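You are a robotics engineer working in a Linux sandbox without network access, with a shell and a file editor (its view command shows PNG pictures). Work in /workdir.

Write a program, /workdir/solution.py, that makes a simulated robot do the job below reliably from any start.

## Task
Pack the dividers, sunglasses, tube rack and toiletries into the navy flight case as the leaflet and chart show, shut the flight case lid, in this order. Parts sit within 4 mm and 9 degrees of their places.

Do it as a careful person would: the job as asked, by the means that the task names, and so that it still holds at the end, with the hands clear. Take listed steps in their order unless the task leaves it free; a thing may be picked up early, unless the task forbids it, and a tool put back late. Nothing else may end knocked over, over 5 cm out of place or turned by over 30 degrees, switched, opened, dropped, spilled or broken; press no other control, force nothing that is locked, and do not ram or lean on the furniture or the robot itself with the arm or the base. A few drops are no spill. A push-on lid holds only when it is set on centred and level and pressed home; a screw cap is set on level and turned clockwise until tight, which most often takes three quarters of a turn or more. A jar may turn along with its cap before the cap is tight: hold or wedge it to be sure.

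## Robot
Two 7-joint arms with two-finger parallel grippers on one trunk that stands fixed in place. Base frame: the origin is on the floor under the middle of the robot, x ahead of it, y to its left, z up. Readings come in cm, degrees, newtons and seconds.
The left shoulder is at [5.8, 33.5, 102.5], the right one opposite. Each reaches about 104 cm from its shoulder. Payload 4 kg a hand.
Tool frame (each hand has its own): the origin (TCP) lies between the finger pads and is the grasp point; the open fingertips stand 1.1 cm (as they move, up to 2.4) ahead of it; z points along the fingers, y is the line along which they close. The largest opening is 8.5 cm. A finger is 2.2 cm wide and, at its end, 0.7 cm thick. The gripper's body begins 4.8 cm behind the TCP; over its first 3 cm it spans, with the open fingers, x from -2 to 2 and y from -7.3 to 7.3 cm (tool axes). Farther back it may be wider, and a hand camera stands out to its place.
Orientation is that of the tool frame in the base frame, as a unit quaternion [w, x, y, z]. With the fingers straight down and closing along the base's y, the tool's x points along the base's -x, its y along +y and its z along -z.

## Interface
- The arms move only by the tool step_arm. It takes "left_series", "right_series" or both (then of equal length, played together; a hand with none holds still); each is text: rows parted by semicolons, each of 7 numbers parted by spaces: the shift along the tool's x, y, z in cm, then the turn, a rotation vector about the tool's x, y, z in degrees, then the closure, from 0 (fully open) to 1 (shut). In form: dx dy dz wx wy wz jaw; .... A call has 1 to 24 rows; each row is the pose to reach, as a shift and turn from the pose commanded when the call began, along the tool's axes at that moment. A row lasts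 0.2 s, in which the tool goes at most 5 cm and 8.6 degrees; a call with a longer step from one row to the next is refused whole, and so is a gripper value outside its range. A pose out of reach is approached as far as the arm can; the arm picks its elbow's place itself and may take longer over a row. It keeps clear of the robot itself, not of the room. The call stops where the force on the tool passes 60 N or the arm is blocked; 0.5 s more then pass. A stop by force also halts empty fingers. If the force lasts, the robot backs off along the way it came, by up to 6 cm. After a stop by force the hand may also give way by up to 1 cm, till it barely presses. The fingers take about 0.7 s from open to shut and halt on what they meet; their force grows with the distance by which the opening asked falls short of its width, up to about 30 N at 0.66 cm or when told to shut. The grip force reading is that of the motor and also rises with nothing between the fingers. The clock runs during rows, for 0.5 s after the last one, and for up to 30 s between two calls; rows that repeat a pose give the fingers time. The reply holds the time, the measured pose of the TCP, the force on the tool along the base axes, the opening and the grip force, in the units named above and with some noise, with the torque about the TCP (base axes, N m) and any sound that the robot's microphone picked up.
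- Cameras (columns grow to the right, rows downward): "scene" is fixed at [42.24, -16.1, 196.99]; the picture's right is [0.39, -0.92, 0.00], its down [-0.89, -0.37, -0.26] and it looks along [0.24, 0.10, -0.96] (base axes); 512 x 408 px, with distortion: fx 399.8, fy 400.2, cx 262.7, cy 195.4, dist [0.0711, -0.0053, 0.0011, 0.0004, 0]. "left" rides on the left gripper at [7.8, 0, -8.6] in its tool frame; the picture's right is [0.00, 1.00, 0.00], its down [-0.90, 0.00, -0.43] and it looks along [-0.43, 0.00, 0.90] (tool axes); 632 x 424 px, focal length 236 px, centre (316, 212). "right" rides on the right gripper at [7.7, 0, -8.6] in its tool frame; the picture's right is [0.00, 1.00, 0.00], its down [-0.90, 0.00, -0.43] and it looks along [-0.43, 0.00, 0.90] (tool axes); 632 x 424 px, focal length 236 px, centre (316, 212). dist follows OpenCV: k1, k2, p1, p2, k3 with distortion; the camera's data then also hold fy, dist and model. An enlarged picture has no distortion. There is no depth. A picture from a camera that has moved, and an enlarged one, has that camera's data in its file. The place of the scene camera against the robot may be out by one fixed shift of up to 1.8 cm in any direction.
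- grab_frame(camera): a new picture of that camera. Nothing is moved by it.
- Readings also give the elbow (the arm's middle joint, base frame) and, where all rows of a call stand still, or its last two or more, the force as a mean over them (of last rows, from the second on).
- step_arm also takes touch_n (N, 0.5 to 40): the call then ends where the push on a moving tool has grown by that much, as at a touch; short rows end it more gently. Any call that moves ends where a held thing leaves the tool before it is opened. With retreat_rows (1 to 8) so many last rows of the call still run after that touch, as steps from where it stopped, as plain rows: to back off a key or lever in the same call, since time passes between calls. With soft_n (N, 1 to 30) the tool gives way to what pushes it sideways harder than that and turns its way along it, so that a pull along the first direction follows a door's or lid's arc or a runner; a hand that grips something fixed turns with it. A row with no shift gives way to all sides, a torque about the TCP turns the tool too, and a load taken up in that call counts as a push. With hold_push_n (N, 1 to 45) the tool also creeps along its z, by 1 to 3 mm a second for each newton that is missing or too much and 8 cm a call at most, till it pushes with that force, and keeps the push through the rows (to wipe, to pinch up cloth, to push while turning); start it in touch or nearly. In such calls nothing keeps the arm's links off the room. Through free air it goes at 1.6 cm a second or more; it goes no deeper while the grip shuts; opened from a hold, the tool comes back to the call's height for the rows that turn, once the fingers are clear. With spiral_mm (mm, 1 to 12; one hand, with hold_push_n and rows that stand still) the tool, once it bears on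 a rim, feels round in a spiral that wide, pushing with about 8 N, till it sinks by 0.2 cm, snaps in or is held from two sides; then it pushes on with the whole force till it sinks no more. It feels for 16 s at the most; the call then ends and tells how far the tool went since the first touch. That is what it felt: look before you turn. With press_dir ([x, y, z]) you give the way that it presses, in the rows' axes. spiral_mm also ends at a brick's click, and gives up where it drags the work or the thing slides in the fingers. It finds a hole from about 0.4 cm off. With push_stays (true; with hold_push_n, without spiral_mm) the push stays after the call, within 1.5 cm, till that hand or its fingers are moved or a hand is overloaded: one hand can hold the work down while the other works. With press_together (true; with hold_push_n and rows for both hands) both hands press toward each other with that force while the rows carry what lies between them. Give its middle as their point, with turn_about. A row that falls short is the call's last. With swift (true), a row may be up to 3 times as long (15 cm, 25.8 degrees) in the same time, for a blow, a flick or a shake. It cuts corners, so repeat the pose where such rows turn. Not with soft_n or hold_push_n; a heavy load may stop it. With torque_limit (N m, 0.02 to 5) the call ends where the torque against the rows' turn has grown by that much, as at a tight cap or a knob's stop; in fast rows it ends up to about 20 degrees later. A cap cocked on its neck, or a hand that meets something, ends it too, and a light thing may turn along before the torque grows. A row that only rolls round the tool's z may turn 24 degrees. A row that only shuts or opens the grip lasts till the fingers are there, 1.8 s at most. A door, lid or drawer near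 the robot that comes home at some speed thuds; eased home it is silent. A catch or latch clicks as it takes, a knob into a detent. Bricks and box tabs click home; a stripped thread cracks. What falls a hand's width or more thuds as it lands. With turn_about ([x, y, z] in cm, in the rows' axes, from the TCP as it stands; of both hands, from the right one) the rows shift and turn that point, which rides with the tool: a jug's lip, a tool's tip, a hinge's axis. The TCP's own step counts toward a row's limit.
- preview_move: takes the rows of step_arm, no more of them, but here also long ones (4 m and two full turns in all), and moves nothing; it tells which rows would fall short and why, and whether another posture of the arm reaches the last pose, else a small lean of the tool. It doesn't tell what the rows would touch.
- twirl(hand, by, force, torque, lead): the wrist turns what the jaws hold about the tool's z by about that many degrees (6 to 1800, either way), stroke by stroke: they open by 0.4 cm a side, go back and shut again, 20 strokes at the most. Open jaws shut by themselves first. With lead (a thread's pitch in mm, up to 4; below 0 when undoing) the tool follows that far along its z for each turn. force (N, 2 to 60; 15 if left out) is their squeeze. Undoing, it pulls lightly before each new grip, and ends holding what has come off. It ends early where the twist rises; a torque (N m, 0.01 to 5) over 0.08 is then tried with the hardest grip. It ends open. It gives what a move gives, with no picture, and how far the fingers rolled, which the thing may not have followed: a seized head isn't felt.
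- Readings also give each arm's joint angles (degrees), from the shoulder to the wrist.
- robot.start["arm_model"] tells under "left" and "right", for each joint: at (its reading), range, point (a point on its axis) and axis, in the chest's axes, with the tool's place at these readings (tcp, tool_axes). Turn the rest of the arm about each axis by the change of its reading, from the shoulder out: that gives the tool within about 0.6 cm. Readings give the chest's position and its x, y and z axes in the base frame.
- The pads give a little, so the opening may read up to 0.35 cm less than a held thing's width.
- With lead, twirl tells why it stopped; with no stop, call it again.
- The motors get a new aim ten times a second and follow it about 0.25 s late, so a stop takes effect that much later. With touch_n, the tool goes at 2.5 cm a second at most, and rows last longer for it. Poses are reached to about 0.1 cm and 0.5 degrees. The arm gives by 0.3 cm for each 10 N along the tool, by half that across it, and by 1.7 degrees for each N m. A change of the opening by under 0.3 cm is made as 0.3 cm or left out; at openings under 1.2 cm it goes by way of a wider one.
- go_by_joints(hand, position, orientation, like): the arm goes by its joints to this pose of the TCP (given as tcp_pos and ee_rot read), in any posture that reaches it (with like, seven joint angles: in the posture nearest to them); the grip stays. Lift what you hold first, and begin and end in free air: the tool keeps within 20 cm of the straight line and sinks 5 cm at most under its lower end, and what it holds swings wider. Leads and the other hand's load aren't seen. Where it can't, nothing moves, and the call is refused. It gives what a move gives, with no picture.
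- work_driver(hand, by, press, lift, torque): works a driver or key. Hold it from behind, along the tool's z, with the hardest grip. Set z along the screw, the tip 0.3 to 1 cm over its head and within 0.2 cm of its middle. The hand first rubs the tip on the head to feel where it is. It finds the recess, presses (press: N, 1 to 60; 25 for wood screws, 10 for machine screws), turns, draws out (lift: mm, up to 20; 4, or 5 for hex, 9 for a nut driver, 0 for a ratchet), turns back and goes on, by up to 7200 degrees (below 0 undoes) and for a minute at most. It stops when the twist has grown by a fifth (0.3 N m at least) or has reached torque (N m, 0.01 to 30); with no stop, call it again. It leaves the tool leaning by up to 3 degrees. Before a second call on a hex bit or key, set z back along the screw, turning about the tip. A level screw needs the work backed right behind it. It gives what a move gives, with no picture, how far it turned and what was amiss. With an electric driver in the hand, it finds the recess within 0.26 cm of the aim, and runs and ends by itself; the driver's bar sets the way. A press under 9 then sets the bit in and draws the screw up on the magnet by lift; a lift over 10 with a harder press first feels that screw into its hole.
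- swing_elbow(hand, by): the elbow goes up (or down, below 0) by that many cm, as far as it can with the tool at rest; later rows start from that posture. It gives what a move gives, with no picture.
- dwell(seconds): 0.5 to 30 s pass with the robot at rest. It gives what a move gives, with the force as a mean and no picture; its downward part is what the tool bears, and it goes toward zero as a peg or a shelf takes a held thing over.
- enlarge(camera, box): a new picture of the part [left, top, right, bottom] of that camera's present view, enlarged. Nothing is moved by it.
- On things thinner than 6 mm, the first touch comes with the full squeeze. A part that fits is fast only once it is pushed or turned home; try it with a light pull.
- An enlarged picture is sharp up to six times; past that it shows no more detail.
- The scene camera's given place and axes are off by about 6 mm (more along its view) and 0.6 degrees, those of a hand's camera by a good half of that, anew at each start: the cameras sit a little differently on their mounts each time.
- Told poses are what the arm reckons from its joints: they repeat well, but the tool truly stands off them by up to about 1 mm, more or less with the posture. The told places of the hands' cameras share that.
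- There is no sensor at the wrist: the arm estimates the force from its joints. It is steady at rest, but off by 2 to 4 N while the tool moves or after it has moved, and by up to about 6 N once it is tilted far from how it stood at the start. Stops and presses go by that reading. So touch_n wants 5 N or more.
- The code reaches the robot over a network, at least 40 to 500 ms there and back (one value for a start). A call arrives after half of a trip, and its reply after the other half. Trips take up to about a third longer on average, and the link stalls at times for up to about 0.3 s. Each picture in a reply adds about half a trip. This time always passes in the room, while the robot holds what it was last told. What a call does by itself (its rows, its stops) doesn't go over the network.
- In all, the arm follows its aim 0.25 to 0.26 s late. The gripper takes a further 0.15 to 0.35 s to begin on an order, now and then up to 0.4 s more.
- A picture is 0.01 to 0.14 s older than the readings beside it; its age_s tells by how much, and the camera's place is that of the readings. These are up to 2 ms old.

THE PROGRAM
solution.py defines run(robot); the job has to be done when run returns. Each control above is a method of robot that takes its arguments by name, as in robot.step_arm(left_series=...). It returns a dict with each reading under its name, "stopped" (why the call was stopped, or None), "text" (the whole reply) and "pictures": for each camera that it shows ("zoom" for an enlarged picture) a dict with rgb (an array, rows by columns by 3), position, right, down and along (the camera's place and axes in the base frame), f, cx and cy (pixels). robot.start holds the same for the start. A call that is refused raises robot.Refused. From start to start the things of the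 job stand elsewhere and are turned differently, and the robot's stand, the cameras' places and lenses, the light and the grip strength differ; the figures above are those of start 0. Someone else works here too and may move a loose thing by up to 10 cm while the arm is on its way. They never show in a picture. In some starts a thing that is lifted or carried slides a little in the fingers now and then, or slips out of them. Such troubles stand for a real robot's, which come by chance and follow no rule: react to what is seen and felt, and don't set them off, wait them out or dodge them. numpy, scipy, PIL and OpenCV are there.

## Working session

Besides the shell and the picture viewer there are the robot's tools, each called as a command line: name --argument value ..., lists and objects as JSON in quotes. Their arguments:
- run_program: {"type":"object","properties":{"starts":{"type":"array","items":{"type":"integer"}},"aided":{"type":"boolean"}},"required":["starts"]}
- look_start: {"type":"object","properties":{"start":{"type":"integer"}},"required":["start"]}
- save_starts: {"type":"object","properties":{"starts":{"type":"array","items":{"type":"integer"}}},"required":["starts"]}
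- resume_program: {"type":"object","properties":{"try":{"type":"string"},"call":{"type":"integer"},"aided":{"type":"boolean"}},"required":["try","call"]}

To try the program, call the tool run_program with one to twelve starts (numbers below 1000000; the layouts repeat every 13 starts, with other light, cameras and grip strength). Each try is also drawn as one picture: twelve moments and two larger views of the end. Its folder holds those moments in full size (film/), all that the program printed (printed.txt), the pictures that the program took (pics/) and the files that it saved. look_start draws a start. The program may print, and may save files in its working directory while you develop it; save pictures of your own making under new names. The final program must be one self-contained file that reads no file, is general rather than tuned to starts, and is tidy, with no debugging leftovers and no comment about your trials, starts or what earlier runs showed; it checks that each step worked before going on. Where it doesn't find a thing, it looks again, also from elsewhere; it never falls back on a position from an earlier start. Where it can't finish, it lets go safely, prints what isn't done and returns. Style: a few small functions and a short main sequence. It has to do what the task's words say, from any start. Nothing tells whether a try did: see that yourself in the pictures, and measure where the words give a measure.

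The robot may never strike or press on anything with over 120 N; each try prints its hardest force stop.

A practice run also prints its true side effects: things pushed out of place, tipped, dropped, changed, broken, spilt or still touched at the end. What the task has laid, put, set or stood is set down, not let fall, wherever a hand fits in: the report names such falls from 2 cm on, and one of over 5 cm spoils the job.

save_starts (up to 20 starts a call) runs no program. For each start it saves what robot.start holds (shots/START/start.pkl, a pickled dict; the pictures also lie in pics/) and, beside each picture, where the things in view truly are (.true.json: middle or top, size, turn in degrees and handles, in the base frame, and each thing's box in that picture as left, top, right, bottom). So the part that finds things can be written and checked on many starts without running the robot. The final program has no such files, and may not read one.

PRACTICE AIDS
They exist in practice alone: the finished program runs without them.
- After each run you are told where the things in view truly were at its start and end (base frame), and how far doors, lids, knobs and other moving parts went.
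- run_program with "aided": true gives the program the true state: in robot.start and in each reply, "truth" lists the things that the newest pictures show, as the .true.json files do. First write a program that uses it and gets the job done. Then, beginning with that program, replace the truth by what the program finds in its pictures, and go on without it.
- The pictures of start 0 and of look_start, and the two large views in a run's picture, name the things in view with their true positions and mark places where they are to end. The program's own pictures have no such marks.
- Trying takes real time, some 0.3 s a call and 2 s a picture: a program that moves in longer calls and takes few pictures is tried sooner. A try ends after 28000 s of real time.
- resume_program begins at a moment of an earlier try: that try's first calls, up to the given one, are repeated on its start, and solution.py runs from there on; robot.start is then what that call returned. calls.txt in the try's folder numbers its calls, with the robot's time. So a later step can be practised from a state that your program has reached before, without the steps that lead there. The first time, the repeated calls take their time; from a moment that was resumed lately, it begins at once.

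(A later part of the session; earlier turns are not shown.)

```bash
cd /workdir; cat src/a_geometry.py src/b_colours.py src/b_shapes.py
```

```text
"""Packs the flight case as its leaflet and chart show, then shuts the lid.

Lengths are in cm and angles in degrees; a pose is a 4 x 4 matrix. Things are found by their
colours in the hand cameras' pictures and measured by fitting their shapes to the edges there.
"""
import itertools
from contextlib import suppress
from functools import cached_property, lru_cache

import cv2
import numpy as np
from scipy.linalg import block_diag
from scipy.spatial import ConvexHull
from scipy.spatial.transform import Rotation


class Trouble(Exception):
    """A step did not go as it should."""


# ---------------------------------------------------------------- geometry

UP, NEVER = np.array([0.0, 0.0, 1.0]), float("inf")


def turn(axis, degrees):
    c, s = np.cos(np.radians(degrees)), np.sin(np.radians(degrees))
    return np.array({"x": [[1, 0, 0], [0, c, -s], [0, s, c]], "y": [[c, 0, s], [0, 1, 0], [-s, 0, c]],
                     "z": [[c, -s, 0], [s, c, 0], [0, 0, 1]]}[axis])


def pose(place=(0, 0, 0), axes=np.eye(3)):
    T = np.eye(4)
    T[:3, :3], T[:3, 3] = axes, place
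    return T


def inv(T):
    return pose(-T[:3, 3] @ T[:3, :3], T[:3, :3].T)


def apply(T, points):
    return np.asarray(points) @ T[:3, :3].T + T[:3, 3]


def shifted(T, by):
    return pose(by) @ T


def raised(T, by):
    return shifted(T, by * UP)


def unit(v):
    return v / (np.linalg.norm(v, axis=-1, keepdims=True) + 1e-12)


def cross(a, b):
    return a[..., [1, 2, 0]] * b[..., [2, 0, 1]] - a[..., [2, 0, 1]] * b[..., [1, 2, 0]]


def rotvec(axes):
    return Rotation.from_matrix(axes).as_rotvec(degrees=True)


def nudged(T, step):
    """T shifted by step[:3] and turned about its own origin by the rotation vector step[3:]."""
    return pose(T[:3, 3] + step[:3], Rotation.from_rotvec(step[3:], degrees=True).as_matrix() @ T[:3, :3])


def offset(T, to):
    """The step that nudges T to the other pose."""
    return np.r_[to[:3, 3] - T[:3, 3], rotvec(to[:3, :3] @ T[:3, :3].T)]


def apart(T, to):
    """Distance and angle between two poses."""
    return np.linalg.norm(offset(T, to).reshape(2, 3), axis=1)


def between(T, to, count):
    step = offset(T, to)
    return [nudged(T, step * k / count) for k in range(1, count + 1)]


def turned(T, point, axes):
    """T turned about a point of its own frame."""
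    return T @ pose(point - axes @ point, axes)


def cheapest(candidates, examine, bound=NEVER, slack=0.1):
    """Of candidates (least cost, item) the cheapest within some slack, where examine(item) gives (further cost, result)."""
    best = None
    for cost, item in sorted((candidate for candidate in candidates if candidate[0] < bound), key=lambda candidate: candidate[0]):
        if cost >= bound - slack * (best is not None):
            break
        further, result = examine(item)
        if cost + further < bound:
            bound, best = cost + further, result
    return (NEVER if best is None else bound), best


# A block is a box or a cylinder about its z, as five rows: three axes, centre, half sizes.
# A cylinder's second half size is 0. A body is an array of blocks.
NOTHING = np.zeros((0, 5, 3))


def block(x0, x1, y0, y1, z0, z1):
    low, high = np.array([x0, y0, z0]), np.array([x1, y1, z1])
    return np.vstack([np.eye(3), (low + high) / 2, abs(high - low) / 2])[None]


def drum(radius, z0, z1):
    return block(-radius, radius, 0, 0, z0, z1)


def along(section, start, end, beyond=0.0):
    """A block's section, drawn out from one point to another with its x kept as near to x as may be."""
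    start, end = np.array(start, float), np.array(end, float)
    z = unit(end - start)
    y = unit(cross(z, np.array([1, 1e-6, 0])))
    half = [*section[0, 4, :2], np.linalg.norm(end - start) / 2 + beyond]
    return np.array([[cross(y, z), y, z, (start + end) / 2, half]])


def moved(T, body):
    out = body.copy()
    out[:, :4] = body[:, :4] @ T[:3, :3].T
    out[:, 3] += T[:3, 3]
    return out


def extent(body, lines):
    """How far each block reaches from its centre along each of its lines."""
    c, half = abs(lines @ body[:, :3].transpose(0, 2, 1)), body[:, None, 4]
    across = np.where(half[..., 1] == 0, half[..., 0] * np.hypot(c[..., 0], c[..., 1]), (c * half)[..., :2].sum(-1))
    return across + c[..., 2] * half[..., 2]


def gaps(body, others, far=3.0):
    """The gap from each block of a body to the nearest of the others; below 0 they overlap."""
    out = np.full(len(body), far)
    half = np.where(others[:, 4] == 0, others[:, 4, :1], others[:, 4])
    local = np.einsum("jab,ijb->ija", others[:, :3], body[:, None, 3] - others[:, 3])
    rough = np.linalg.norm(np.maximum(abs(local) - half, 0), axis=2) - np.linalg.norm(body[:, 4], axis=1)[:, None]
    i, j = np.nonzero(rough < far)
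    a, b = body[i], others[j]
    way = (b[:, 3] - a[:, 3])[:, None]
    crossed = cross(a[:, :3, None], b[:, None, :3]).reshape(-1, 9, 3)
    radial = [cross(c[:, 2:3], cross(way, c[:, 2:3])) for c in (a, b)]
    lines = unit(np.concatenate([a[:, :3], b[:, :3], unit(crossed + 1e-6), *radial], 1) + 1e-9)
    np.minimum.at(out, i, (abs((lines * way).sum(2)) - extent(a, lines) - extent(b, lines)).max(1))
    return out


def first_hit(eye, rays, body, grown=0.0):
    """In lengths of each ray, how far from the eye it meets a block of the body."""
    half = (np.where(body[:, 4] == 0, body[:, 4, :1], body[:, 4]) + grown).T[:, :, None]
    start = np.einsum("jab,jb->aj", body[:, :3], eye - body[:, 3])[:, :, None]
    slope = 1 / (body[:, :3].transpose(1, 0, 2) @ rays.T + 1e-9)
    middle, spread = -start * slope, half * abs(slope)
    enter, leave = (middle - spread).max(0), (middle + spread).min(0)
    return np.where((enter < leave) & (enter > 0), enter, 1e3).min(0, initial=1e3)


# ---------------------------------------------------------------- the robot's shape and reach

SIDES, OTHER = {"left": 1, "right": -1}, {"left": "right", "right": "left"}
UPPER_ARM, FOREARM, HAND, JAWS = 42.08, 31.43, 30.95, 8.5
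JOINT_SIGNS = {"left": np.array([-1, 1, 1, 1, 1, 1, 1]), "right": np.array([1, 1, -1, 1, -1, 1, -1])}
JOINT_LIMITS = np.array([160, 115, 160, 138, 135, 109, 155])
FLANGE = np.diag([-1.0, -1.0, 1.0])
CAMERA = pose([7.7, 0, -8.6], turn("y", -25.5) @ turn("z", 90))
FOCAL, FIELD = 236.0, np.array([632.0, 424.0])


def shoulder(side):
    return np.array([6.0, 33.0 * SIDES[side], 102.48])


def fingertip(width):
    """How far ahead of the TCP the fingers end at this opening."""
    return np.sqrt(5.75 ** 2 - (width / 2 - 0.55) ** 2) - 3.3


@lru_cache(None)
def hand_body(width):
    """The hand in its tool frame; its first two blocks are the pads."""
    y, z = width / 2, fingertip(width)
    swing = np.radians(40.05 - 7.4) - np.arcsin((y - 0.55) / 5.75)
    crank = 3.06 + 3.18 * np.cos(swing), -8.35 + 3.18 * np.sin(swing)
    body = [block(-1.1, 1.1, s * y, s * (y + 0.73), z - 3.75, z) for s in (1, -1)]
    for s in (1, -1):
        body += [block(-0.75, 0.75, s * (y + 0.5), s * (y + 1.36), z - 4.5, z - 0.6),
                 along(block(-1.95, 1.95, -0.6, 0.6, 0, 1), (0, s * 1.32, -7.75), (0, s * (y + 0.77), z - 4.45), 0.6),
                 along(block(-1.4, 1.4, -0.6, 0.6, 0, 1), (0, s * crank[0], crank[1]), (0, s * (y + 2.57), z - 5.1), 0.6),
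                 block(-1.4, 1.4, s * (y + 0.5), s * (y + 2.6), z - 6.0, z - 4.1)]
    body += [block(-1.6, 1.6, -2.4, 2.4, -7, -4.8), block(-1.6, 1.6, -4.3, 4.3, -10, -6.2), drum(3.8, -15, -9.8),
             drum(4.2, -HAND, -15), block(3, 7.8, -4.6, 4.6, -18.5, -14.6), block(-5.8, -3, -1.7, 1.7, -12.1, -8.3),
             moved(CAMERA, block(-1.3, 1.3, -1.3, 1.3, -2.7, -0.3))]
    return np.concatenate(body)


def tool_axes(tilt, heading, roll):
    """Fingers tilted from straight down toward a heading, with the camera's side toward the heading roll."""
    return turn("z", heading) @ turn("y", -tilt) @ turn("z", roll - heading) @ np.diag([1.0, -1.0, -1.0])


def arm_chain(side, joints):
    """The tool's pose and the forearm's body at these joint angles."""
    q = joints * JOINT_SIGNS[side]
    upper = turn("z", q[0]) @ turn("y", q[1])
    fore = upper @ turn("z", q[2]) @ turn("y", q[3])
    tool = fore @ turn("z", q[4]) @ turn("y", q[5]) @ turn("z", q[6]) @ FLANGE
    elbow = shoulder(side) + UPPER_ARM * upper[:, 2]
    wrist = elbow + FOREARM * fore[:, 2]
    hinge = (fore @ turn("z", q[4]))[:, 1]
    links = [along(drum(5.0, 0, 1), elbow, wrist, 3.0), along(drum(4.0, 0, 1), wrist - 5.5 * hinge, wrist + 5.5 * hinge)]
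    return pose(wrist + HAND * tool[:, 2], tool), np.concatenate(links)


def stretch(side, T):
    return np.linalg.norm(T[..., :3, 3] - HAND * T[..., :3, 2] - shoulder(side), axis=-1)


def posture(side, T):
    """Joint angles for a tool pose with the elbow up and a little outward, or None."""
    reach = T[:3, 3] - HAND * T[:3, 2] - shoulder(side)
    length = np.linalg.norm(reach)
    if not 28 < length < 73.1:
        return None
    line = reach / length
    foot = (UPPER_ARM ** 2 - FOREARM ** 2 + length ** 2) / (2 * length)
    up = unit(UP - line * line[2])
    out = cross(up, line) * SIDES[side]
    for swing in np.radians([25, 40, 12, 55]):
        elbow = line * foot + np.sqrt(UPPER_ARM ** 2 - foot ** 2) * (np.cos(swing) * up + np.sin(swing) * out)
        q, frame = [], np.eye(3)
        for link in (elbow, reach - elbow, T[:3, 2]):
            x, y, z = unit(link) @ frame
            q += [np.degrees(np.arctan2(y, x)), np.degrees(np.arctan2(np.hypot(x, y), z))]
            frame = frame @ turn("z", q[-2]) @ turn("y", q[-1])
        roll = frame.T @ T[:3, :3] @ FLANGE
        q = np.r_[q, np.degrees(np.arctan2(roll[1, 0], roll[0, 0]))]
        if abs(q[4]) > 120:
            q = (q * [1, 1, 1, 1, 1, -1, 1] + [180, 180, 180, 180, 0, 180, 0]) % 360 - 180
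        if (abs(q) < JOINT_LIMITS).all() and abs(q[5]) > 10:
            return q * JOINT_SIGNS[side]
    return None


def clearance(side, tool, width, obstacles, load=NOTHING):
    """The least gap between the obstacles and the hand with its forearm and load; -9 out of reach."""
    joints = posture(side, tool)
    if joints is None:
        return -9.0
    body = moved(tool, np.concatenate([hand_body(round(width, 1)), load]))
    return min(gaps(body, obstacles).min(), gaps(arm_chain(side, joints)[1], obstacles).min() - 0.7)


def lifted(side, tool, by):
    """The tool raised, and drawn in toward the shoulder as far as its reach demands."""
    tool = raised(tool, by)
    inward = unit((shoulder(side) - tool[:3, 3]) * [1, 1, 0])
    while stretch(side, tool) > 72.8:
        tool = shifted(tool, 0.25 * inward)
    return tool


def backed(tool, by):
    return tool @ pose(-by * UP)
from a_geometry import *
import pickle,os
COLOURS=['wood','shade','tray','navy','lining','lens','black','tan','white','green','yellow','orange','purple','plum','leaf','moss','pink','blue','gold','red','teal','steel','mint','grey']
def colour_odds():
    if not os.path.exists('/workdir/dev/colours.pkl'): return None
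    return pickle.load(open('/workdir/dev/colours.pkl','rb'))
def note(*a): print(*[np.round(x,2) if isinstance(x,(np.ndarray,float,np.floating)) else x for x in a],flush=True)
def ang(T): z=T[:3,2]; return 't%d h%d r%d'%(np.degrees(np.arccos(-z[2].clip(-1,1))),np.degrees(np.arctan2(z[1],z[0])),np.degrees(np.arctan2(T[1,0],T[0,0])))
HOOK={}
def DEBUG(*a): return HOOK['debug'](*a) if HOOK else ''
from a_geometry import *
from b_colours import *
# ---------------------------------------------------------------- shapes


def brick(x0, x1, y0, y1, z0, z1, bevel=0.0):
    corners = np.array(list(itertools.product((x0, x1), (y0, y1), (z0, z1))), float)
    inward = np.sign(corners.mean(0) - corners) * bevel
    return np.vstack([corners + inward * mask for mask in 1 - np.eye(3)]) if bevel else corners


def circle(radius, z, x=0.0, y=0.0, depth=None, count=32):
    a = np.arange(count) * 2 * np.pi / count
    return np.c_[x + radius * np.cos(a), y + (depth or radius) * np.sin(a), np.full(count, z)]


def lathe(*rings):
    return np.vstack([circle(radius, z) for radius, z in rings])


def oblong(x0, x1, y0, y1, z):
    return np.array([(x0, y0, z), (x1, y0, z), (x1, y1, z), (x0, y1, z)], float)


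class Shape:
    """How a thing looks: convex pieces (colour, corners) and outlines (colour, corners, normals) on its faces.

    The edges of both are sampled every step; an edge shows where it is a silhouette or a sharp fold.
    """

    def __init__(self, pieces, body, outlines=(), step=0.2):
        self.body, self.pieces = np.concatenate(body), pieces
        self.corners = np.vstack([corners for _, corners in pieces])
        self.centre = (self.corners.min(0) + self.corners.max(0)) / 2
        self.radius = np.linalg.norm(self.corners - self.centre, axis=1).max()
        hulls = [ConvexHull(corners) for _, corners in pieces]
        planes = [np.unique(hull.equations.round(5), axis=0) for hull in hulls]
        self.planes, self.firsts = np.vstack(planes), np.cumsum([0] + [len(p) for p in planes[:-1]])
        edges = [(a, b, normal, normal, COLOURS.index(colour), -1) for colour, loop, normals in outlines
                 for a, b, normal in zip(loop, np.roll(loop, -1, 0), np.broadcast_to(normals, loop.shape))]
        for k, (hull, (colour, corners)) in enumerate(zip(hulls, pieces)):
            for face, corner in np.argwhere(hull.neighbors > np.arange(hull.nsimplex)[:, None]):
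                normals = hull.equations[[face, hull.neighbors[face, corner]], :3]
                if colour and normals[0] @ normals[1] < 0.9999:
                    edges.append((*corners[np.delete(hull.simplices[face], corner)], *normals, COLOURS.index(colour), k))
        a, b, n1, n2, colour, piece = map(np.array, zip(*edges))
        length = np.linalg.norm(b - a, axis=1)
        count = np.maximum(length / step, 1).astype(int)
        of = np.repeat(np.arange(len(a)), count)
        points = a[of] + (b - a)[of] * np.concatenate([(np.arange(n) + 0.5) / n for n in count])[:, None]
        alike = np.array([COLOURS.index(c) if c else -1 for c, _ in pieces]) == colour[of, None]
        sunk = self.depths(points) < np.where(alike & (piece[of, None] >= 0), 0.012, -0.03)
        keep = ~(sunk & (piece[of, None] != np.arange(len(pieces)))).any(1)
        of = of[keep]
        self.points, self.ways, self.n1, self.n2, self.colour = points[keep], unit(b - a)[of], n1[of], n2[of], colour[of]
        self.length, self.drawn = (length / count)[of], piece[of] < 0
        self.sharp = self.drawn | ((self.n1 * self.n2).sum(1) < 0.1)

    def depths(self, points):
        """How far each point is outside each piece."""
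        return np.maximum.reduceat(points @ self.planes[:, :3].T + self.planes[:, 3], self.firsts, axis=1)

    @cached_property
    def probes(self):
        """Points inside the shape for each of its colours, and points just round it."""
        margin, count = np.clip(0.11 * self.radius, 0.55, 1.6), int(min(22 * self.radius, 150))
        points = np.random.default_rng(0).uniform(self.corners.min(0) - 2 * margin, self.corners.max(0) + 2 * margin, (24000, 3))
        depths = np.vstack([self.depths(some) for some in np.split(points, 48)])
        colours = np.array([COLOURS.index(colour) for colour, _ in self.pieces])
        lens = colours == COLOURS.index("lens")
        last = (depths < 0.1 * lens)[:, ::-1].argmax(1)
        within = np.where(depths.min(1) < 0, colours[::-1][last], -1)
        return ({colour: points[within == colour][:count] for colour in set(colours[~lens])},
                points[abs(depths.min(1) - margin) < 0.3 * margin][:count])

    def seen_from(self, eye):
        """The edge samples that show from a point, and which of them are silhouettes."""
        way = eye - self.points
        front1, front2 = (self.n1 * way).sum(1) > 0, (self.n2 * way).sum(1) > 0
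        i = np.flatnonzero((front1 != front2) | (self.sharp & front1))
        here = self.points[i] @ self.planes[:, :3].T + self.planes[:, 3] + 0.025
        there = self.planes[:, :3] @ eye + self.planes[:, 3] + 0.025
        t = here / (here - there + 1e-12)
        enter = np.maximum.reduceat(np.where(here > 0, np.where(there > 0, 2, t), 0), self.firsts, axis=1)
        leave = np.minimum.reduceat(np.where(there > 0, t, 1), self.firsts, axis=1)
        i = i[~(enter < leave).any(1)]
        return i, (front1 != front2)[i]


def walls(z0, z1):
    """The four rounded walls of the case or its lid, and their blocks."""
    pieces, body = [], []
    for s in (1, -1):
        for limits, ends in (((-9.6, 9.6, s * 13.08, s * 13.48), [9.1, 99, 99]), ((s * 9.2, s * 9.6, -13.5, 13.5), [99, 13, 99])):
            corners = np.vstack([brick(*limits, z0 + rise, z1 - rise) + inset * np.sign(brick(*limits, 0, 0).mean(0) - brick(*limits, 0, 0))
                                 for rise, inset in ((0.2, 0), (0.09, 0.03), (0.02, 0.1), (0, 0.18))])
            pieces.append(("navy", np.clip(corners, -np.array(ends), ends)))
            body.append(block(*limits, z0, z1))
    return pieces, body


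FLOOR, INSERT, RIM = 0.6, 1.5, 4.0
SLOTS = (6.15, 2.55, -1.05)
HINGE, LID_OPEN, LID_AJAR = pose([9.8, 0, RIM]), 100.0, 56.0


def case_shape():
    """Its x points to the hinge, its y to the left."""
    pieces, body = walls(0, RIM)
    inner = [(-9.2, 9.2, -3.09, -2.7, 0.4, 3.6), (-9.2, -3.0, -2.7, 13.1, 0.4, INSERT)]
    ribs = [(x + s * 0.27, x + s * 0.55, y, y + 0.48, 0.4, 3.4) for x in SLOTS for s in (1, -1) for y in (-2.7, 12.6)]
    pieces += [(None, brick(-9.4, 9.4, -13.3, 13.3, 0.1, FLOOR - 0.1))]
    pieces += [("lining", brick(*b)) for b in inner] + [("navy", brick(*b)) for b in ribs]
    body += [block(*b) for b in inner + [(-9.6, 9.6, -13.5, 13.5, 0, FLOOR)]]
    body += [block(x - 0.55, x + 0.55, y, y + 0.48, 0.4, 3.4) for x in SLOTS for y in (-2.7, 12.6)]
    loops = [oblong(-8.85, 8.85, -12.72, 12.72, FLOOR), circle(2.09, INSERT, -6.1, 10.4), circle(1.68, INSERT, -6.1, 5.2),
             oblong(-8.18, -4.02, -1.79, 1.79, INSERT)]
    return Shape(pieces, body, [("lining", loop, UP) for loop in loops], 0.35)


def lid_shape():
    """Its origin is the middle of its rim, with the case's axes when shut."""
    pieces, body = walls(0, 6.95)
    pieces += [(None, brick(-9.4, 9.4, -13.3, 13.3, 6.6, 6.9)), ("tan", brick(-11.35, -9.6, -2.15, 2.15, 0.5, 1.0, 0.1))]
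    body += [block(-9.6, 9.6, -13.5, 13.5, 6.4, 7.0), block(-11.35, -9.6, -2.15, 2.15, 0.5, 1.0)]
    return Shape(pieces, body, [("lining", oblong(-9.1, 9.1, -12.74, 12.74, 6.5), -UP)], 0.6)


def lid_pose(case, angle):
    return case @ HINGE @ pose(axes=turn("y", angle)) @ pose([-HINGE[0, 3], 0, 0])


def open_case_shape():
    """The case with its open lid, roughly."""
    halves = [(np.eye(4), (0, RIM), (FLOOR, RIM)), (lid_pose(np.eye(4), LID_OPEN), (0, 7), (0, 6.5))]
    return Shape([piece for T, outer, inner in halves for piece in (("navy", apply(T, brick(-9.6, 9.6, -13.5, 13.5, *outer))),
                                                                    ("lining", apply(T, brick(-8.8, 8.8, -12.7, 12.7, *inner))))], [NOTHING], step=5)


def divider_shape():
    tenons = [(s * 7.25, s * 7.8, -0.2, 0.2, 0.2, 3.0) for s in (1, -1)]
    pieces = [("tan", brick(-7.3, 7.3, -0.55, 0.55, 0, 3.0, 0.16))] + [("tan", brick(*t)) for t in tenons]
    return Shape(pieces, [block(-7.3, 7.3, -0.55, 0.55, 0, 3.0)] + [block(*t) for t in tenons])


def sunglasses_shape(colour, roundness):
    """Folded and upright, with the lenses toward -y."""
    def oval(x, inset, *ys):
        a = (np.arange(28) + 0.5) * np.pi / 14
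        c, s = (np.sign(v) * abs(v) ** roundness for v in (np.cos(a), np.sin(a)))
        return np.vstack([np.c_[x + (2.7 - inset) * c, np.full(28, y), 2.5 + (2.5 - inset) * s] for y in ys])

    pieces, body = [(colour, brick(-1, 1, -1.05, -0.48, 3.25, 3.9, 0.05))], [block(-6.87, 6.87, -1.05, 1.0, 3.3, 4.3)]
    temple = [(6.86, 4.28), (6.86, 3.35), (-1.9, 3.92), (-1.7, 3.29), (-3.75, 2.97), (-3.35, 2.32), (-5.36, 0.45), (-5.05, 0)]
    for s, y in ((1, 0.59), (-1, 0.09)):
        pieces += [(colour, np.vstack([oval(s * 3.39, 0, -0.87, -0.63), oval(s * 3.39, 0.21, -1.05, -0.45)])),
                   (colour, brick(s * 5.7, s * 6.86, -1.05, y - 0.03, 3.33, 4.25, 0.05)),
                   ("lens", oval(s * 3.39, 0.6, -1.0, -0.5)[::2])]
        pieces += [(colour, np.array([(s * x, v, z) for x, z in temple[k:k + 4] for v in (y, y + 0.41)])) for k in (0, 2, 4)]
        bends = [(-s * x, y + 0.2, z) for x, z in ((1.8, 3.6), (3.55, 2.65), (5.2, 0.22))]
        body += [block(s * 0.7, s * 6.1, -1.05, -0.45, 0, 5.0)] + [along(block(-0.3, 0.3, -0.2, 0.2, 0, 1), a, b) for a, b in zip(bends, bends[1:])]
    return Shape(pieces, body)


HOLES = [(x, y) for x in (6.6, 2.2, -2.2, -6.6) for y in (2.8, -2.8)]
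RACK_TOP = 1.5


def rack_shape():
    plate, handle = (-9.1, 9.1, -4.9, 4.9, 0, RACK_TOP), (-2.0, 2.0, -0.36, 0.36, 1.3, 4.0)
    return Shape([("white", brick(*plate)), ("white", brick(*handle, 0.08))], [block(*plate), block(*handle)],
                 [("white", circle(1.28, RACK_TOP, x, y), UP) for x, y in HOLES], 0.3)


def tube_shape(colour, cap, height):
    """On its cap, with the crimp along x."""
    third, crimp = (height - 2) / 3, circle(1.76, height, depth=0.07, count=8)
    rings = [circle(1.18, 2.0), circle(1.3, 2 + 0.6 * third, depth=1.1), circle(1.44, 2 + 1.25 * third, depth=0.89), crimp]
    return Shape([(cap, lathe((1.02, 0), (1.18, 0.18), (1.18, 2.0))), (colour, np.vstack(rings))],
                 [drum(1.2, 0, 2 + third), block(-1.55, 1.55, -0.95, 0.95, 2 + third, 2 + 2 * third),
                  block(-1.75, 1.75, -0.6, 0.6, 2 + 2 * third, height)], [(colour, crimp, UP)], 0.15)


def bottle_shape(colour, cap, stripe, neck, cap_radius, height):
    shoulder_rings = [(1.2, neck - 0.35), (0.8, neck)] if cap_radius < 1.2 else [(1.2, neck)]
    outlines = [(colour, circle(1.23, stripe + s * 0.07), circle(1, 0)) for s in (1, -1)] + [(cap, circle(cap_radius - 0.2, height), UP)]
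    return Shape([(colour, lathe((1.1, 0), (1.2, 0.1), *shoulder_rings)),
                  (cap, lathe((cap_radius, neck), (cap_radius, height - 0.2), (cap_radius - 0.2, height)))],
                 [drum(1.2, 0, neck), drum(cap_radius, neck, height)], outlines, 0.15)


def pot_shape(colour, label, radius, height):
    return Shape([(colour, lathe((radius - 0.1, 0), (radius, 0.1), (radius, height - 0.2), (radius - 0.2, height))),
                  (label, lathe((radius - 0.25, height - 0.6), (radius - 0.25, height - 0.04)))],
                 [drum(radius, 0, height)], [(label, circle(radius - 0.2, height), UP)] * (label != colour), 0.15)


def plug_shape():
    """With its round hole toward -x."""
    holes = [circle(0.29, 3.6, -0.8, count=12)] + [oblong(0, 0.8, y - 0.1, y + 0.1, 3.6) for y in (0.65, -0.65)]
    return Shape([("grey", brick(-2, 2, -1.7, 1.7, 0, 3.6, 0.16))], [block(-2, 2, -1.7, 1.7, 0, 3.6)],
                 [("grey", hole, UP) for hole in holes], 0.12)
```

```bash
cd /workdir; cat src/c_vision.py
```

```text
from b_shapes import *
# ---------------------------------------------------------------- seeing

SHADE_LOW, SHADE_STEP, SHADE_BINS = np.float32([-1.6, -1.7, -2.6]), np.float32([0.03, 0.05, 0.14]), (100, 58, 26)


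def shades(rgb):
    """Red over green, blue over green and brightness, as logarithms."""
    return np.log(rgb + np.float32(8)) @ np.float32([[1, 0, 1 / 3], [-1, -1, 1 / 3], [0, 1, 1 / 3]])


@lru_cache(None)
def colour_table():
    """For each bin of shades, how likely each colour is."""
    grid = SHADE_LOW + SHADE_STEP * (np.indices(SHADE_BINS).reshape(3, -1).T + 0.5)
    odds = np.zeros((len(COLOURS), len(grid)), np.float32)
    if colour_odds() is None: return odds+0.5,odds+0.5
    for name, share, mean, cov in colour_odds():
        off = grid - mean
        odds[COLOURS.index(name)] += share * (1 + (off @ np.linalg.inv(cov) * off).sum(1) / 8) ** -5.5 / np.sqrt(np.linalg.det(cov))
    return (odds / (odds.sum(0) + 0.05)).T.copy(), odds / (odds + 1.0 + np.where(np.arange(len(COLOURS))[:, None] > 1, odds[:2].sum(0), 0))


class Placed:
    """Something whose pose is estimated, with its shape if it has one."""

    def __init__(self, where=None, shape=None):
        self.pose, self.shape = where, shape

    @property
    def body(self):
        return moved(self.pose, self.shape.body)


class View:
    """A picture, with the tool's pose (stand) and the camera's mount that it was taken from."""

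    def __init__(self, picture, stand, mount, hands):
        self.stand, self.mount, self.hands = stand, mount, hands
        self.f, self.middle = picture["f"], np.array([picture["cx"], picture["cy"]])
        self.rgb, self.size = cv2.GaussianBlur(picture["rgb"], (0, 0), 0.8), np.array(picture["rgb"].shape[1::-1])

    @property
    def camera(self):
        return self.stand.pose @ self.mount.pose

    def project(self, points):
        local = apply(inv(self.camera), points)
        return local[..., :2] / np.maximum(local[..., 2:], 0.1) * self.f + self.middle, local[..., 2]

    def rays(self, pixels):
        return np.c_[(pixels - self.middle) / self.f, np.ones(len(pixels))] @ self.camera[:3, :3].T

    def holds(self, pixels, border=3):
        return ((pixels > border) & (pixels < self.size - border)).all(-1)

    def bins(self, rgb):
        """The bins of these colours' shades, measured against the table top as this camera sees it."""
        cells = ((shades(rgb) - self.mount.wood - SHADE_LOW) / SHADE_STEP).astype(np.int32)
        return np.ravel_multi_index(np.moveaxis(cells, -1, 0), SHADE_BINS, mode="clip")

    def open_depths(self, others):
        """For every fourth pixel, how far the view is clear of the hands and the other blocks."""
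        pixels = np.indices(self.size // 4 + 1).transpose(1, 2, 0) * 4.0 + 2
        eye, rays = self.camera[:3, 3], np.array_split(self.rays(pixels.reshape(-1, 2)), 16)
        depths = [np.minimum(first_hit(eye, some, self.hands, 0.3), first_hit(eye, some, others)) for some in rays]
        return np.concatenate(depths).reshape(pixels.shape[:2])


def wood_shade(views):
    """The shade of the table top, which fills most of these views."""
    values = np.vstack([shades(view.rgb[::6, ::6]).reshape(-1, 3) for view in views])
    return np.median(values[(abs(values - [0.26, -0.42, 4.9]) < [0.2, 0.2, 0.7]).all(1)], axis=0)


def facing(views, thing):
    """The views that have some of the thing in them."""
    def has(view):
        pixel, depth = view.project(apply(thing.pose, thing.shape.centre))
        return depth > 0 and view.holds(pixel, -0.6 * thing.shape.radius * view.f / depth)
    return [view for view in views if has(view)]


def showing(thing, view, others):
    """The thing's edge samples that a view should show, and which of them are silhouettes."""
    eye = view.camera[:3, 3]
    i, rim = thing.shape.seen_from(apply(inv(thing.pose), eye))
    points = apply(thing.pose, thing.shape.points[i])
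    pixels, depth = view.project(points)
    shows = view.holds(pixels) & (depth > 2)
    shows[shows] = ((first_hit(eye, points[shows] - eye, view.hands, 0.1) > 1 - 0.3 / depth[shows])
                    & (first_hit(eye, points[shows] - eye, others) > 1 - 0.15 / depth[shows]))
    return i[shows], rim[shows]


def match_edges(thing, view, i, rim, reach):
    """For each edge sample, the plane through the eye and the picture's edge nearby, and how sure that edge is."""
    shape, axes = thing.shape, thing.pose[:3, :3]
    points = apply(thing.pose, shape.points[i])
    pixels, depth = view.project(points)
    lengthwise = unit(view.project(points + 0.02 * shape.ways[i] @ axes.T)[0] - pixels)
    across = lengthwise[:, ::-1] * [-1, 1]
    outward = view.project(points + 0.02 * (shape.n1[i] + shape.n2[i]) @ axes.T)[0] - pixels
    across *= np.where((across * outward).sum(1) < 0, -1, 1)[:, None]
    spread = np.maximum(reach * view.f / depth, 1.2)[:, None]
    stride = np.maximum(spread / 6, 1)
    steps = np.arange(-14.0, 15.0) * stride
    line = pixels[:, None] + steps[..., None] * across[:, None]
    rgb = sum(cv2.remap(view.rgb, (line + k * lengthwise[:, None] - 0.5).astype(np.float32), None, cv2.INTER_LINEAR,
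                        borderMode=cv2.BORDER_REPLICATE) / np.float32(3) for k in (-2, 0, 2))
    profile = np.log(rgb + 25)
    slope = np.linalg.norm(profile[:, 2:] - profile[:, :-2], axis=2)
    own = colour_table()[1][shape.colour[i, None], view.bins(rgb)]
    inside, outside = own[:, :-4], own[:, 4:]
    likeness = np.where(rim[:, None], inside * (1 - 0.6 * outside), np.maximum(inside, outside))
    peak = (slope[:, 1:-1] >= np.maximum(slope[:, 2:], slope[:, :-2])) & (abs(steps[:, 2:-2]) < 2 * spread)
    clear = np.clip(slope[:, 1:-1] / 0.2 - 0.15, 0, 1.5)
    score = peak * np.sqrt(clear) * (0.2 + likeness) * np.exp(-0.5 * (steps[:, 2:-2] / spread) ** 2)
    row, best = np.arange(len(i)), score.argmax(1)
    a, b, c = (slope[row, best + k] for k in range(3))
    shift = steps[row, best + 2] + stride[:, 0] * np.clip(0.5 * (a - c) / (a - 2 * b + c - 1e-9), -1, 1)
    found = pixels + shift[:, None] * across
    normals = unit(cross(view.rays(found), view.rays(found + 10 * lengthwise)))
    sure = (score[row, best] > 0) * np.minimum(clear[row, best], 1) * (0.2 + 0.8 * likeness[row, best])
    return points, normals, sure, depth / view.f


def springs(placed, leeway, frame=None):
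    """What holds a pose near its estimate, given its leeway along and about the axes of a frame (its own, or another)."""
    frame = placed.pose if frame is None else frame
    lever = np.eye(6)
    lever[:3, 3:] = np.radians(cross(np.eye(3), frame[:3, 3] - placed.pose[:3, 3])).T
    scaled = np.kron(np.eye(2), frame[:3, :3].T) @ lever / np.array(leeway, float)[:, None]
    return {placed: scaled.T @ scaled}


def fit(things, views, free, reaches, others):
    """Moves the poses in free (each with its springs) till the things' edges lie on the pictures'.

    Gives for each thing how well its edges are met, from 0 to 1, and how much edge was to be seen.
    """
    slots = {placed: np.arange(6 * k, 6 * k + 6) for k, placed in enumerate(free)}
    before = {placed: placed.pose for placed in free}
    stiffness = block_diag(*free.values())
    for round_, reach in enumerate(reaches):
        if round_ % 3 == 0:
            blocks = {thing: np.concatenate([others] + [t.body for t in things if t is not thing]) for thing in things}
            sights = [(thing, view, *showing(thing, view, blocks[thing])) for thing in things for view in facing(views, thing)]
        met, terms = {thing: np.zeros(2) for thing in things}, []
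        for thing, view, i, rim in (sight for sight in sights if len(sight[2]) > 3):
            points, normals, sure, pixel = match_edges(thing, view, i, rim, reach)
            miss = (normals * (points - view.camera[:3, 3])).sum(1)
            slant = (unit(points - view.camera[:3, 3]) @ thing.pose[:3, :3] * thing.shape.ways[i]).sum(1)
            length, noise = thing.shape.length[i] * np.minimum(3 - 3 * slant ** 2, 1), np.hypot(0.03, 0.7 * pixel)
            met[thing] += length @ (sure * np.exp(-0.5 * (miss / (1.5 * noise)) ** 2)), length.sum()
            columns, slopes = [np.zeros(0, int)], [np.zeros((len(i), 0))]
            for placed, sign, frame in ((thing, 1, np.eye(4)), (view.stand, -1, np.eye(4)), (view.mount, -1, view.stand.pose)):
                if placed in slots:
                    n, arm = normals @ frame[:3, :3], apply(inv(frame), points) - placed.pose[:3, 3]
                    columns.append(slots[placed])
                    slopes.append(sign * np.c_[n, np.radians(cross(arm, n))])
            terms.append((np.concatenate(columns), np.hstack(slopes), miss, sure * length / noise ** 2, noise))
        home, step = np.concatenate([offset(placed.pose, before[placed]) for placed in free]), np.zeros(len(stiffness))
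        for width in (0.8, 0.5, 0.4, 0.3):
            hessian, pull = stiffness.copy(), stiffness @ home
            for columns, slopes, miss, weight, noise in terms:
                weighted = slopes.T * (weight / (1 + ((miss + slopes @ step[columns]) / np.maximum(width * reach, 0.6 * noise)) ** 2))
                hessian[np.ix_(columns, columns)] += weighted @ slopes
                pull[columns] -= weighted @ miss
            step = np.linalg.solve(hessian, pull)
        for placed, slot in slots.items():
            placed.pose = nudged(placed.pose, step[slot])
    return {thing: (good / (total + 3), total) for thing, (good, total) in met.items()}


class Votes:
    """For each cell of a box of space, how much of each colour the views show in line with it."""

    def __init__(self, views, low, high, step, others):
        self.low, self.step = np.array(low, float), step
        self.size = np.ceil((high - self.low) / step).astype(int)
        layer = self.low + step * np.indices((*self.size[:2], 1)).reshape(3, -1).T
        depths, table = [view.open_depths(others) for view in views], colour_table()[0]
        self.shares = np.zeros((len(COLOURS), self.size[2], len(layer)), np.uint8)
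        for z in range(self.size[2]):
            sums, count = np.zeros((len(layer), len(COLOURS)), np.float32), np.full((len(layer), 1), 0.7)
            for view, clear in zip(views, depths):
                pixels, depth = view.project(layer + z * step * UP)
                i = np.flatnonzero(view.holds(pixels) & (depth > 2))
                i = i[depth[i] < clear[tuple(pixels[i].astype(int).T // 4)] + step]
                sums[i] += table[view.bins(view.rgb[tuple(pixels[i].astype(int).T[::-1])])]
                count[i] += 1
            self.shares[:, z] = (100 * sums / count).T

    def floor(self, *colours):
        """Which cells of the lowest layer mostly show these colours."""
        return np.uint8(self.shares[[COLOURS.index(colour) for colour in colours], 0].sum(0).reshape(self.size[:2]) > 45)

    def places(self, cells):
        return self.low[:2] + self.step * np.reshape(cells, (-1, 2))

    def matches(self, shape, stances):
        """Each stance (a pose at x = y = 0) moved to the cells where it fits best, as (score, pose), best first."""
        inside, around = shape.probes
        area, pad = self.size[0] * self.size[1], int(2 * shape.radius / self.step + 4) * self.size[1]
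        shares = {colour: np.pad(self.shares[colour], ((0, 0), (pad, pad))).astype(np.int16) for colour in inside}
        anything = sum(shares.values()) ** 2 // 100
        shares = {colour: share ** 2 // 100 + anything for colour, share in shares.items()}

        def mean(volume, points):
            x, y, z = np.rint((points - self.low * UP) / self.step).astype(int).T
            keep = (z >= 0) & (z < self.size[2])
            total = np.zeros(area, np.int16)
            for start, level in zip(pad + x[keep] * self.size[1] + y[keep], z[keep]):
                total += volume[level, start:start + area]
            return total.astype(np.float32) / max(keep.sum(), 1)

        found = []
        for stance in stances:
            means = [mean(shares[colour], apply(stance, points)) for colour, points in inside.items()]
            score = (np.sqrt(means[0] * means[-1]) / 2 - mean(anything, apply(stance, around))).reshape(self.size[:2]) / 100
            for _ in range(4):
                x, y = np.unravel_index(score.argmax(), score.shape)
                found.append((score[x, y], shifted(stance, [*(self.low[:2] + self.step * np.array([x, y])), 0])))
                near = int(2.5 / self.step)
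                score[max(x - near, 0):x + near + 1, max(y - near, 0):y + near + 1] = -1
        return sorted(found, key=lambda match: -match[0])


def find_boards(votes):
    """The leaflet and the chart, as blocks that lean back from the long white edges at their feet."""
    white, pale = votes.floor("white"), cv2.dilate(votes.floor("white", "grey", "lining"), np.ones((4, 1)), anchor=(0, 0))
    edge = cv2.dilate(white & ~np.roll(white, 1, 0) & np.roll(votes.floor("wood", "shade"), 3, 0), np.ones((2, 1)), anchor=(0, 0))
    boards = [NOTHING]
    for _ in range(2):
        lines = cv2.HoughLinesP(edge, 1.5, np.radians(0.5), 40, minLineLength=22 / votes.step, maxLineGap=16 / votes.step)
        if lines is None:
            break
        ends = max(lines.reshape(-1, 2, 2).tolist(), key=lambda ends: np.sum(cv2.line(0 * edge, *ends, 1, 2) & edge))
        columns, rows = np.transpose(ends)
        line = np.polyfit(columns, rows, 1)
        across = np.arange(edge.shape[1])
        breaks = across[pale[np.clip(np.polyval(line, across), 0, len(edge) - 1).astype(int), across] == 0]
        columns = [breaks[breaks < min(columns)].max(initial=0), breaks[breaks > max(columns)].min(initial=across[-1])]
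        cells = np.c_[np.polyval(line, columns), columns]
        cv2.line(edge, *cells[:, ::-1].astype(int).tolist(), 0, 25)
        right, left = votes.places(cells)
        half = np.linalg.norm(left - right) / 2 + 1
        foot = pose([*(right + left) / 2, votes.low[2]], turn("z", -np.degrees(np.arctan(line[0]))) @ turn("y", 25))
        boards.append(moved(foot, block(0, 25, -half, half, 0, 35)))
    return np.concatenate(boards)


def find_tray(votes):
    """The low brown tray, as a block."""
    brown = cv2.morphologyEx(votes.floor("tray"), cv2.MORPH_OPEN, np.ones((7, 7)))
    patches = cv2.findContours(cv2.morphologyEx(brown, cv2.MORPH_CLOSE, np.ones((35, 35))), cv2.RETR_EXTERNAL, cv2.CHAIN_APPROX_NONE)[0]
    if not patches:
        return NOTHING
    (x, y), sides, yaw = cv2.minAreaRect(np.float32(votes.places(max(patches, key=cv2.contourArea)[..., ::-1])))
    a, b = np.array(sides) / 2 + 0.3
    return moved(pose((x, y, votes.low[2]), turn("z", yaw)), block(-a, a, -b, b, -1, 0.45))
```

```bash
cd /workdir; cat src/d_parts.py src/e_arm.py
```

```text
from c_vision import *
# ---------------------------------------------------------------- the things to pack

# For each kind of part: how deep it goes into its holder, and how well its edges must be met to count as seen.
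ENTRY = {"divider": 3.4, "sunglasses": 3.4, "rack": 3.4, "tube": 1.5, "bottle": 1.5, "plug": 0.9, "pot": 0.9}
WELL_SEEN = {"divider": 0.44, "sunglasses": 0.48, "rack": 0.6, "tube": 0.35, "bottle": 0.4, "plug": 0.38, "pot": 0.33}
COARSE, FINE = (0.7, 0.5, 0.3, 0.3, 0.2, 0.1), (0.25, 0.2, 0.15, 0.1, 0.1, 0.06)
SNUG, LOOSE, FLAT = [0.1, 0.06, 0.1, 1.2, 1.5, 1.2], [1, 1, 0.3, 3, 3, 10], [2, 2, 2, 0.01, 0.01, 8]


class Part(Placed):
    """A thing to pack. Its place is given in its holder, the case or the rack; turns about its z by twin look alike."""

    def __init__(self, name, kind, shape, place, yaw=0.0, twin=360, holder="case"):
        super().__init__(None, shape)
        self.name, self.kind, self.twin, self.holder = name, kind, twin, holder
        self.place = pose(place, turn("z", yaw))
        self.twins = np.array([pose(axes=turn("z", yaw)) for yaw in range(0, 360, twin or 12)])
        self.long = kind in ("divider", "sunglasses", "rack")

    def error(self, T):
        """By what distance and angle the part is off a pose, but for turns that look alike."""
        angle = min(apart(self.pose, twin)[1] for twin in T @ self.twins)
        if not self.twin:
            angle = np.degrees(np.arccos(np.clip(self.pose[:3, 2] @ T[:3, 2], -1, 1)))
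        return np.array([np.linalg.norm(apply(self.pose, self.shape.centre) - apply(T, self.shape.centre)), angle])

    def stances(self, level, upset):
        """How it may rest over the origin: as laid out (upset 0), fallen over (1), or aslant and on top of things (2)."""
        rolls = range(0, 360, 30) if upset == 2 else [0, 60, 90, 120, 180, 240, 270, 300] if self.kind == "sunglasses" else [0, 90, 180, 270] if upset else [0]
        pitches = [0, 20, -20] if upset == 2 else [0, 90, -90] if upset and self.kind == "plug" else [0]
        rises = np.arange(0.1, 5.5, 0.7) if upset == 2 else (0.1, 0.65)
        out = []
        for roll, pitch in itertools.product(rolls, pitches):
            rest = pose(axes=turn("y", pitch) @ turn("x", roll)) @ pose(-self.shape.centre)
            low = apply(rest, self.shape.corners)[:, 2].min()
            yaws = np.arange(0, 360 if roll or pitch else self.twin or 1, min(40 / self.shape.radius, 15))
            out += [pose((level + rise - low) * UP, turn("z", yaw)) @ rest for yaw in yaws for rise in rises]
        return out


def packing_list():
    """The parts in the leaflet's order, with their places as the chart shows them."""
    divider = divider_shape()
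    parts = [Part("divider", "divider", divider, (x, 5.2, FLOOR), -90, 180) for x in SLOTS]
    parts += [Part(f"{colour} sunglasses", "sunglasses", sunglasses_shape(colour, roundness), (x, 5.2, FLOOR), -90)
              for colour, roundness, x in (("white", 0.8, 7.95), ("green", 0.98, 4.35), ("yellow", 0.665, 0.75))]
    parts.append(Part("tube rack", "rack", rack_shape(), (0, -8.1, FLOOR), 0, 180))
    tubes = {"sun cream": ("orange", "white", 8.7), "night cream": ("purple", "plum", 8.1),
             "foot cream": ("leaf", "moss", 8.7), "face wash": ("pink", "white", 8.1)}
    bottles = {"hand gel": ("blue", "white", 2.14, 5.8, 0.9, 7.4), "perfume": ("black", "gold", 1.61, 4.5, 1.2, 7.2),
               "lip balm": ("red", "red", 1.44, 3.5, 1.2, 6.4), "eye drops": ("white", "teal", 1.5, 4.12, 0.78, 6.0)}
    parts += [Part(name, "tube", tube_shape(*look), (*hole, 0), 90, 180, "rack") for (name, look), hole in zip(tubes.items(), HOLES)]
    parts += [Part(name, "bottle", bottle_shape(*look), (*hole, 0), 0, 0, "rack") for (name, look), hole in zip(bottles.items(), HOLES[4:])]
    return parts + [Part("plug", "plug", plug_shape(), (-6.1, 0, FLOOR)),
                    Part("earplug pot", "pot", pot_shape("yellow", "yellow", 1.6, 3.0), (-6.1, 5.2, FLOOR), 0, 0),
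                    Part("mint tin", "pot", pot_shape("steel", "mint", 2.0, 2.6), (-6.1, 10.4, FLOOR), 0, 0)]


def bodies(things):
    return np.concatenate([NOTHING] + [thing.body for thing in things if thing.pose is not None])


def best_fits(shape, matches, views, others, leeway, count, spread=1.0, frame=None, also={}, reaches=COARSE):
    """Fits the shape to the edges from each of the best distinct matches; gives (quality, pose), best first."""
    def fitted(T, rounds):
        thing, before = Placed(T, shape), [placed.pose for placed in also]
        quality = fit([thing], views, springs(thing, leeway, frame) | also, rounds, others)[thing][0]
        for placed, where in zip(also, before):
            placed.pose = where
        return quality, thing.pose

    def alike(T, other):
        return np.linalg.norm(apply(T, shape.centre) - apply(other, shape.centre)) < 1.5 * spread and apart(T, other)[1] < 25 * spread

    def distinct(ranked, most):
        kept = []
        for score, T in ranked:
            if len(kept) < most and score >= 0.35 * ranked[0][0] and not any(alike(T, other) for other in kept):
                kept.append(T)
        return kept

    rough = sorted((fitted(T, reaches[:3]) for T in distinct(matches, count)), key=lambda result: -result[0])
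    return sorted((fitted(T, reaches) for T in distinct(rough, 5)), key=lambda result: -result[0])
from d_parts import *
# ---------------------------------------------------------------- the arms


class Arm:
    """One arm with its camera. Its load is the part that it holds, and hold is that part's pose in the tool frame."""

    def __init__(self, robot, side, readings):
        self.robot, self.side, self.readings = robot, side, readings
        self.mount, self.aim = Placed(CAMERA), self.tool
        self.opening, self.load, self.hold = JAWS, None, None

    def read(self, name):
        return np.array(self.readings[f"{self.side}_{name}"], float)

    @property
    def tool(self):
        return pose(self.read("tcp_pos"), Rotation.from_quat(np.roll(self.read("ee_rot"), -1)).as_matrix())

    @property
    def width(self):
        return round(float(np.clip(self.read("width"), 0, JAWS)), 1)

    @property
    def cargo(self):
        """The load's body in the tool frame."""
        return moved(self.hold, self.load.shape.body) if self.load else NOTHING

    @property
    def body(self):
        return np.concatenate([moved(self.tool, hand_body(self.width)), arm_chain(self.side, self.read("joint angles"))[1]])

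    def drive(self, target, control, **arguments):
        """One call that is to end at a pose; tells whether it ran to its end, and minds the load."""
        self.readings.update(getattr(self.robot, control)(**arguments))
        stop = self.readings["stopped"] or ""
        note('   stop',stop[:110]) if stop else 0
        self.aim = self.tool if stop or (apart(self.tool, target) > [0.6, 3]).any() else between(target, self.tool, 4)[0]
        if self.load and ("left the tool" in stop or self.width < 0.15):
            part, self.load = self.load, None
            part.pose = None
            raise Trouble(f"the {part.name} slipped out of the fingers")
        return not stop

    def play(self, poses, **options):
        """Goes through these poses; tells whether nothing stopped it."""
        for first in range(0, len(poses), 24):
            some = poses[first:first + 24]
            steps = [offset(np.eye(4), inv(self.aim) @ T) for T in some]
            rows = ";".join(" ".join(f"{value:.3f}" for value in (*step, 1 - self.opening / JAWS)) for step in steps)
            if not self.drive(some[-1], "step_arm", **{f"{self.side}_series": rows}, **options):
                return False
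        return True

    def move(self, target, stride=1.5, **options):
        """Goes straight to a pose; tells whether nothing stopped it."""
        count = int(max(apart(self.aim, target) / [stride, min(3 * stride, 6)])) + 1
        return self.play(between(self.aim, target, count), **options)

    def feel(self, target, stride=0.4):
        """Goes gently to a pose or till it touches, making sure of a touch; gives the way that is left."""
        if not self.move(target, stride, touch_n=6) and apart(self.tool, target)[0] > 0.6:
            self.move(nudged(self.aim, np.r_[0.4 * unit(self.aim[:3, 3] - target[:3, 3]), 0, 0, 0]))
            self.move(target, min(stride, 0.2), touch_n=8)
        return apart(self.tool, target)[0]

    def set_jaws(self, opening):
        self.opening = float(np.clip(opening, 0, JAWS))
        self.play([self.aim])

    def swing(self, start, end):
        """The tool's poses and the forearm's bodies while the joints go from one posture to another."""
        count = 2 + int(abs(np.subtract(end, start)) @ [1.2, 1.2, 1, 1, 0.7, 0.7, 0.5] / 3)
        return [arm_chain(self.side, joints) for joints in np.linspace(start, end, count)]

    def route(self, target, obstacles, waypoints):
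        """The postures that lead to a tool pose by a short way that is well clear of the obstacles."""
        start, end, body = self.read("joint angles"), posture(self.side, target), np.concatenate([hand_body(self.width), self.cargo])
        if end is None:
            raise Trouble(f"the {self.side} arm cannot reach there")

        def gap(tool, forearm):
            return gaps(np.concatenate([moved(tool, body), forearm]), obstacles).min()

        @lru_cache(None)
        def risk(a, b):
            total = 0.0
            for tool, forearm in self.swing(a, b):
                wanted = min(1.5, *(room - 0.3 * abs(room) - 0.05 + apart(tool, T) @ [0.08, 0.015] for T, room in ends))
                have = gap(tool, forearm)
                if have < min(wanted, 0.2):
                    return NEVER
                total += 300 * max(wanted - have, 0) ** 2
            return total

        ends = [(chain[0], gap(*chain)) for chain in (arm_chain(self.side, start), arm_chain(self.side, end))]
        firsts, lasts = ([lifted(self.side, T, 5), lifted(self.side, T, 12), backed(T, 10), shifted(T, (-12, 0, 4)), shifted(T, (-5, 0, 9))]
                         for T in (self.tool, target))
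        choices = [[None] + [posture(self.side, T) for T in poses] for poses in (firsts, waypoints, lasts)]
        routes = {tuple(tuple(q) for q in (start, *vias, end) if q is not None) for vias in itertools.product(*choices)}
        cost, route = cheapest([((abs(np.diff(route, axis=0)).max(1) + 25).sum(), route) for route in routes],
                               lambda route: (sum(map(risk, route, route[1:])), route))
        note('   route',cost,len(route or ()),[round(float(e[1]),2) for e in ends]) if cost>600 else 0
        if route is None:
            raise Trouble(f"the {self.side} arm finds no clear way")
        return np.array(route)

    def travel(self, target, obstacles, waypoints):
        """Goes by the joints to a tool pose in free air."""
        route = self.route(target, obstacles, waypoints)
        legs = [q for a, b in zip(route, route[1:]) for q in np.linspace(a, b, 2 + int(abs(b - a).max() / 60))[1:]]
        for joints in legs:
            T = target if joints is legs[-1] else arm_chain(self.side, joints)[0]
            orientation = np.roll(Rotation.from_matrix(T[:3, :3]).as_quat(), 1).tolist()
            try:
                ran = self.drive(T, "go_by_joints", hand=self.side, position=T[:3, 3].tolist(), orientation=orientation, like=joints.tolist())
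            except self.robot.Refused:
                note('   refused',self.read("joint angles"),joints)
                ran = self.play([tool for tool, _ in self.swing(self.read("joint angles"), joints)])
            if not ran:
                raise Trouble(f"the {self.side} arm was stopped on its way")

    def pictures(self, boxes, others):
        """Views of these parts of the camera's field, all from one stand."""
        stand, hands = Placed(self.tool), np.concatenate([self.body[:12], others])
        shots = [self.robot.enlarge(camera=self.side, box=[float(edge) for edge in box])["pictures"]["zoom"] for box in boxes]
        return [View(shot, stand, self.mount, hands) for shot in shots]

    def frame(self, points):
        """The part of the camera's field that holds these points."""
        local = apply(inv(self.tool @ self.mount.pose), points)
        pixels = np.clip(local[:, :2] / np.maximum(local[:, 2:], 1) * FOCAL + FIELD / 2, 0, FIELD)
        half = FIELD / 2 * np.clip(((np.ptp(pixels, axis=0) + 16) / FIELD).max(), 1 / 6, 1)
        middle = np.clip((pixels.min(0) + pixels.max(0)) / 2, half, FIELD - half)
        return np.r_[middle - half, middle + half]
```

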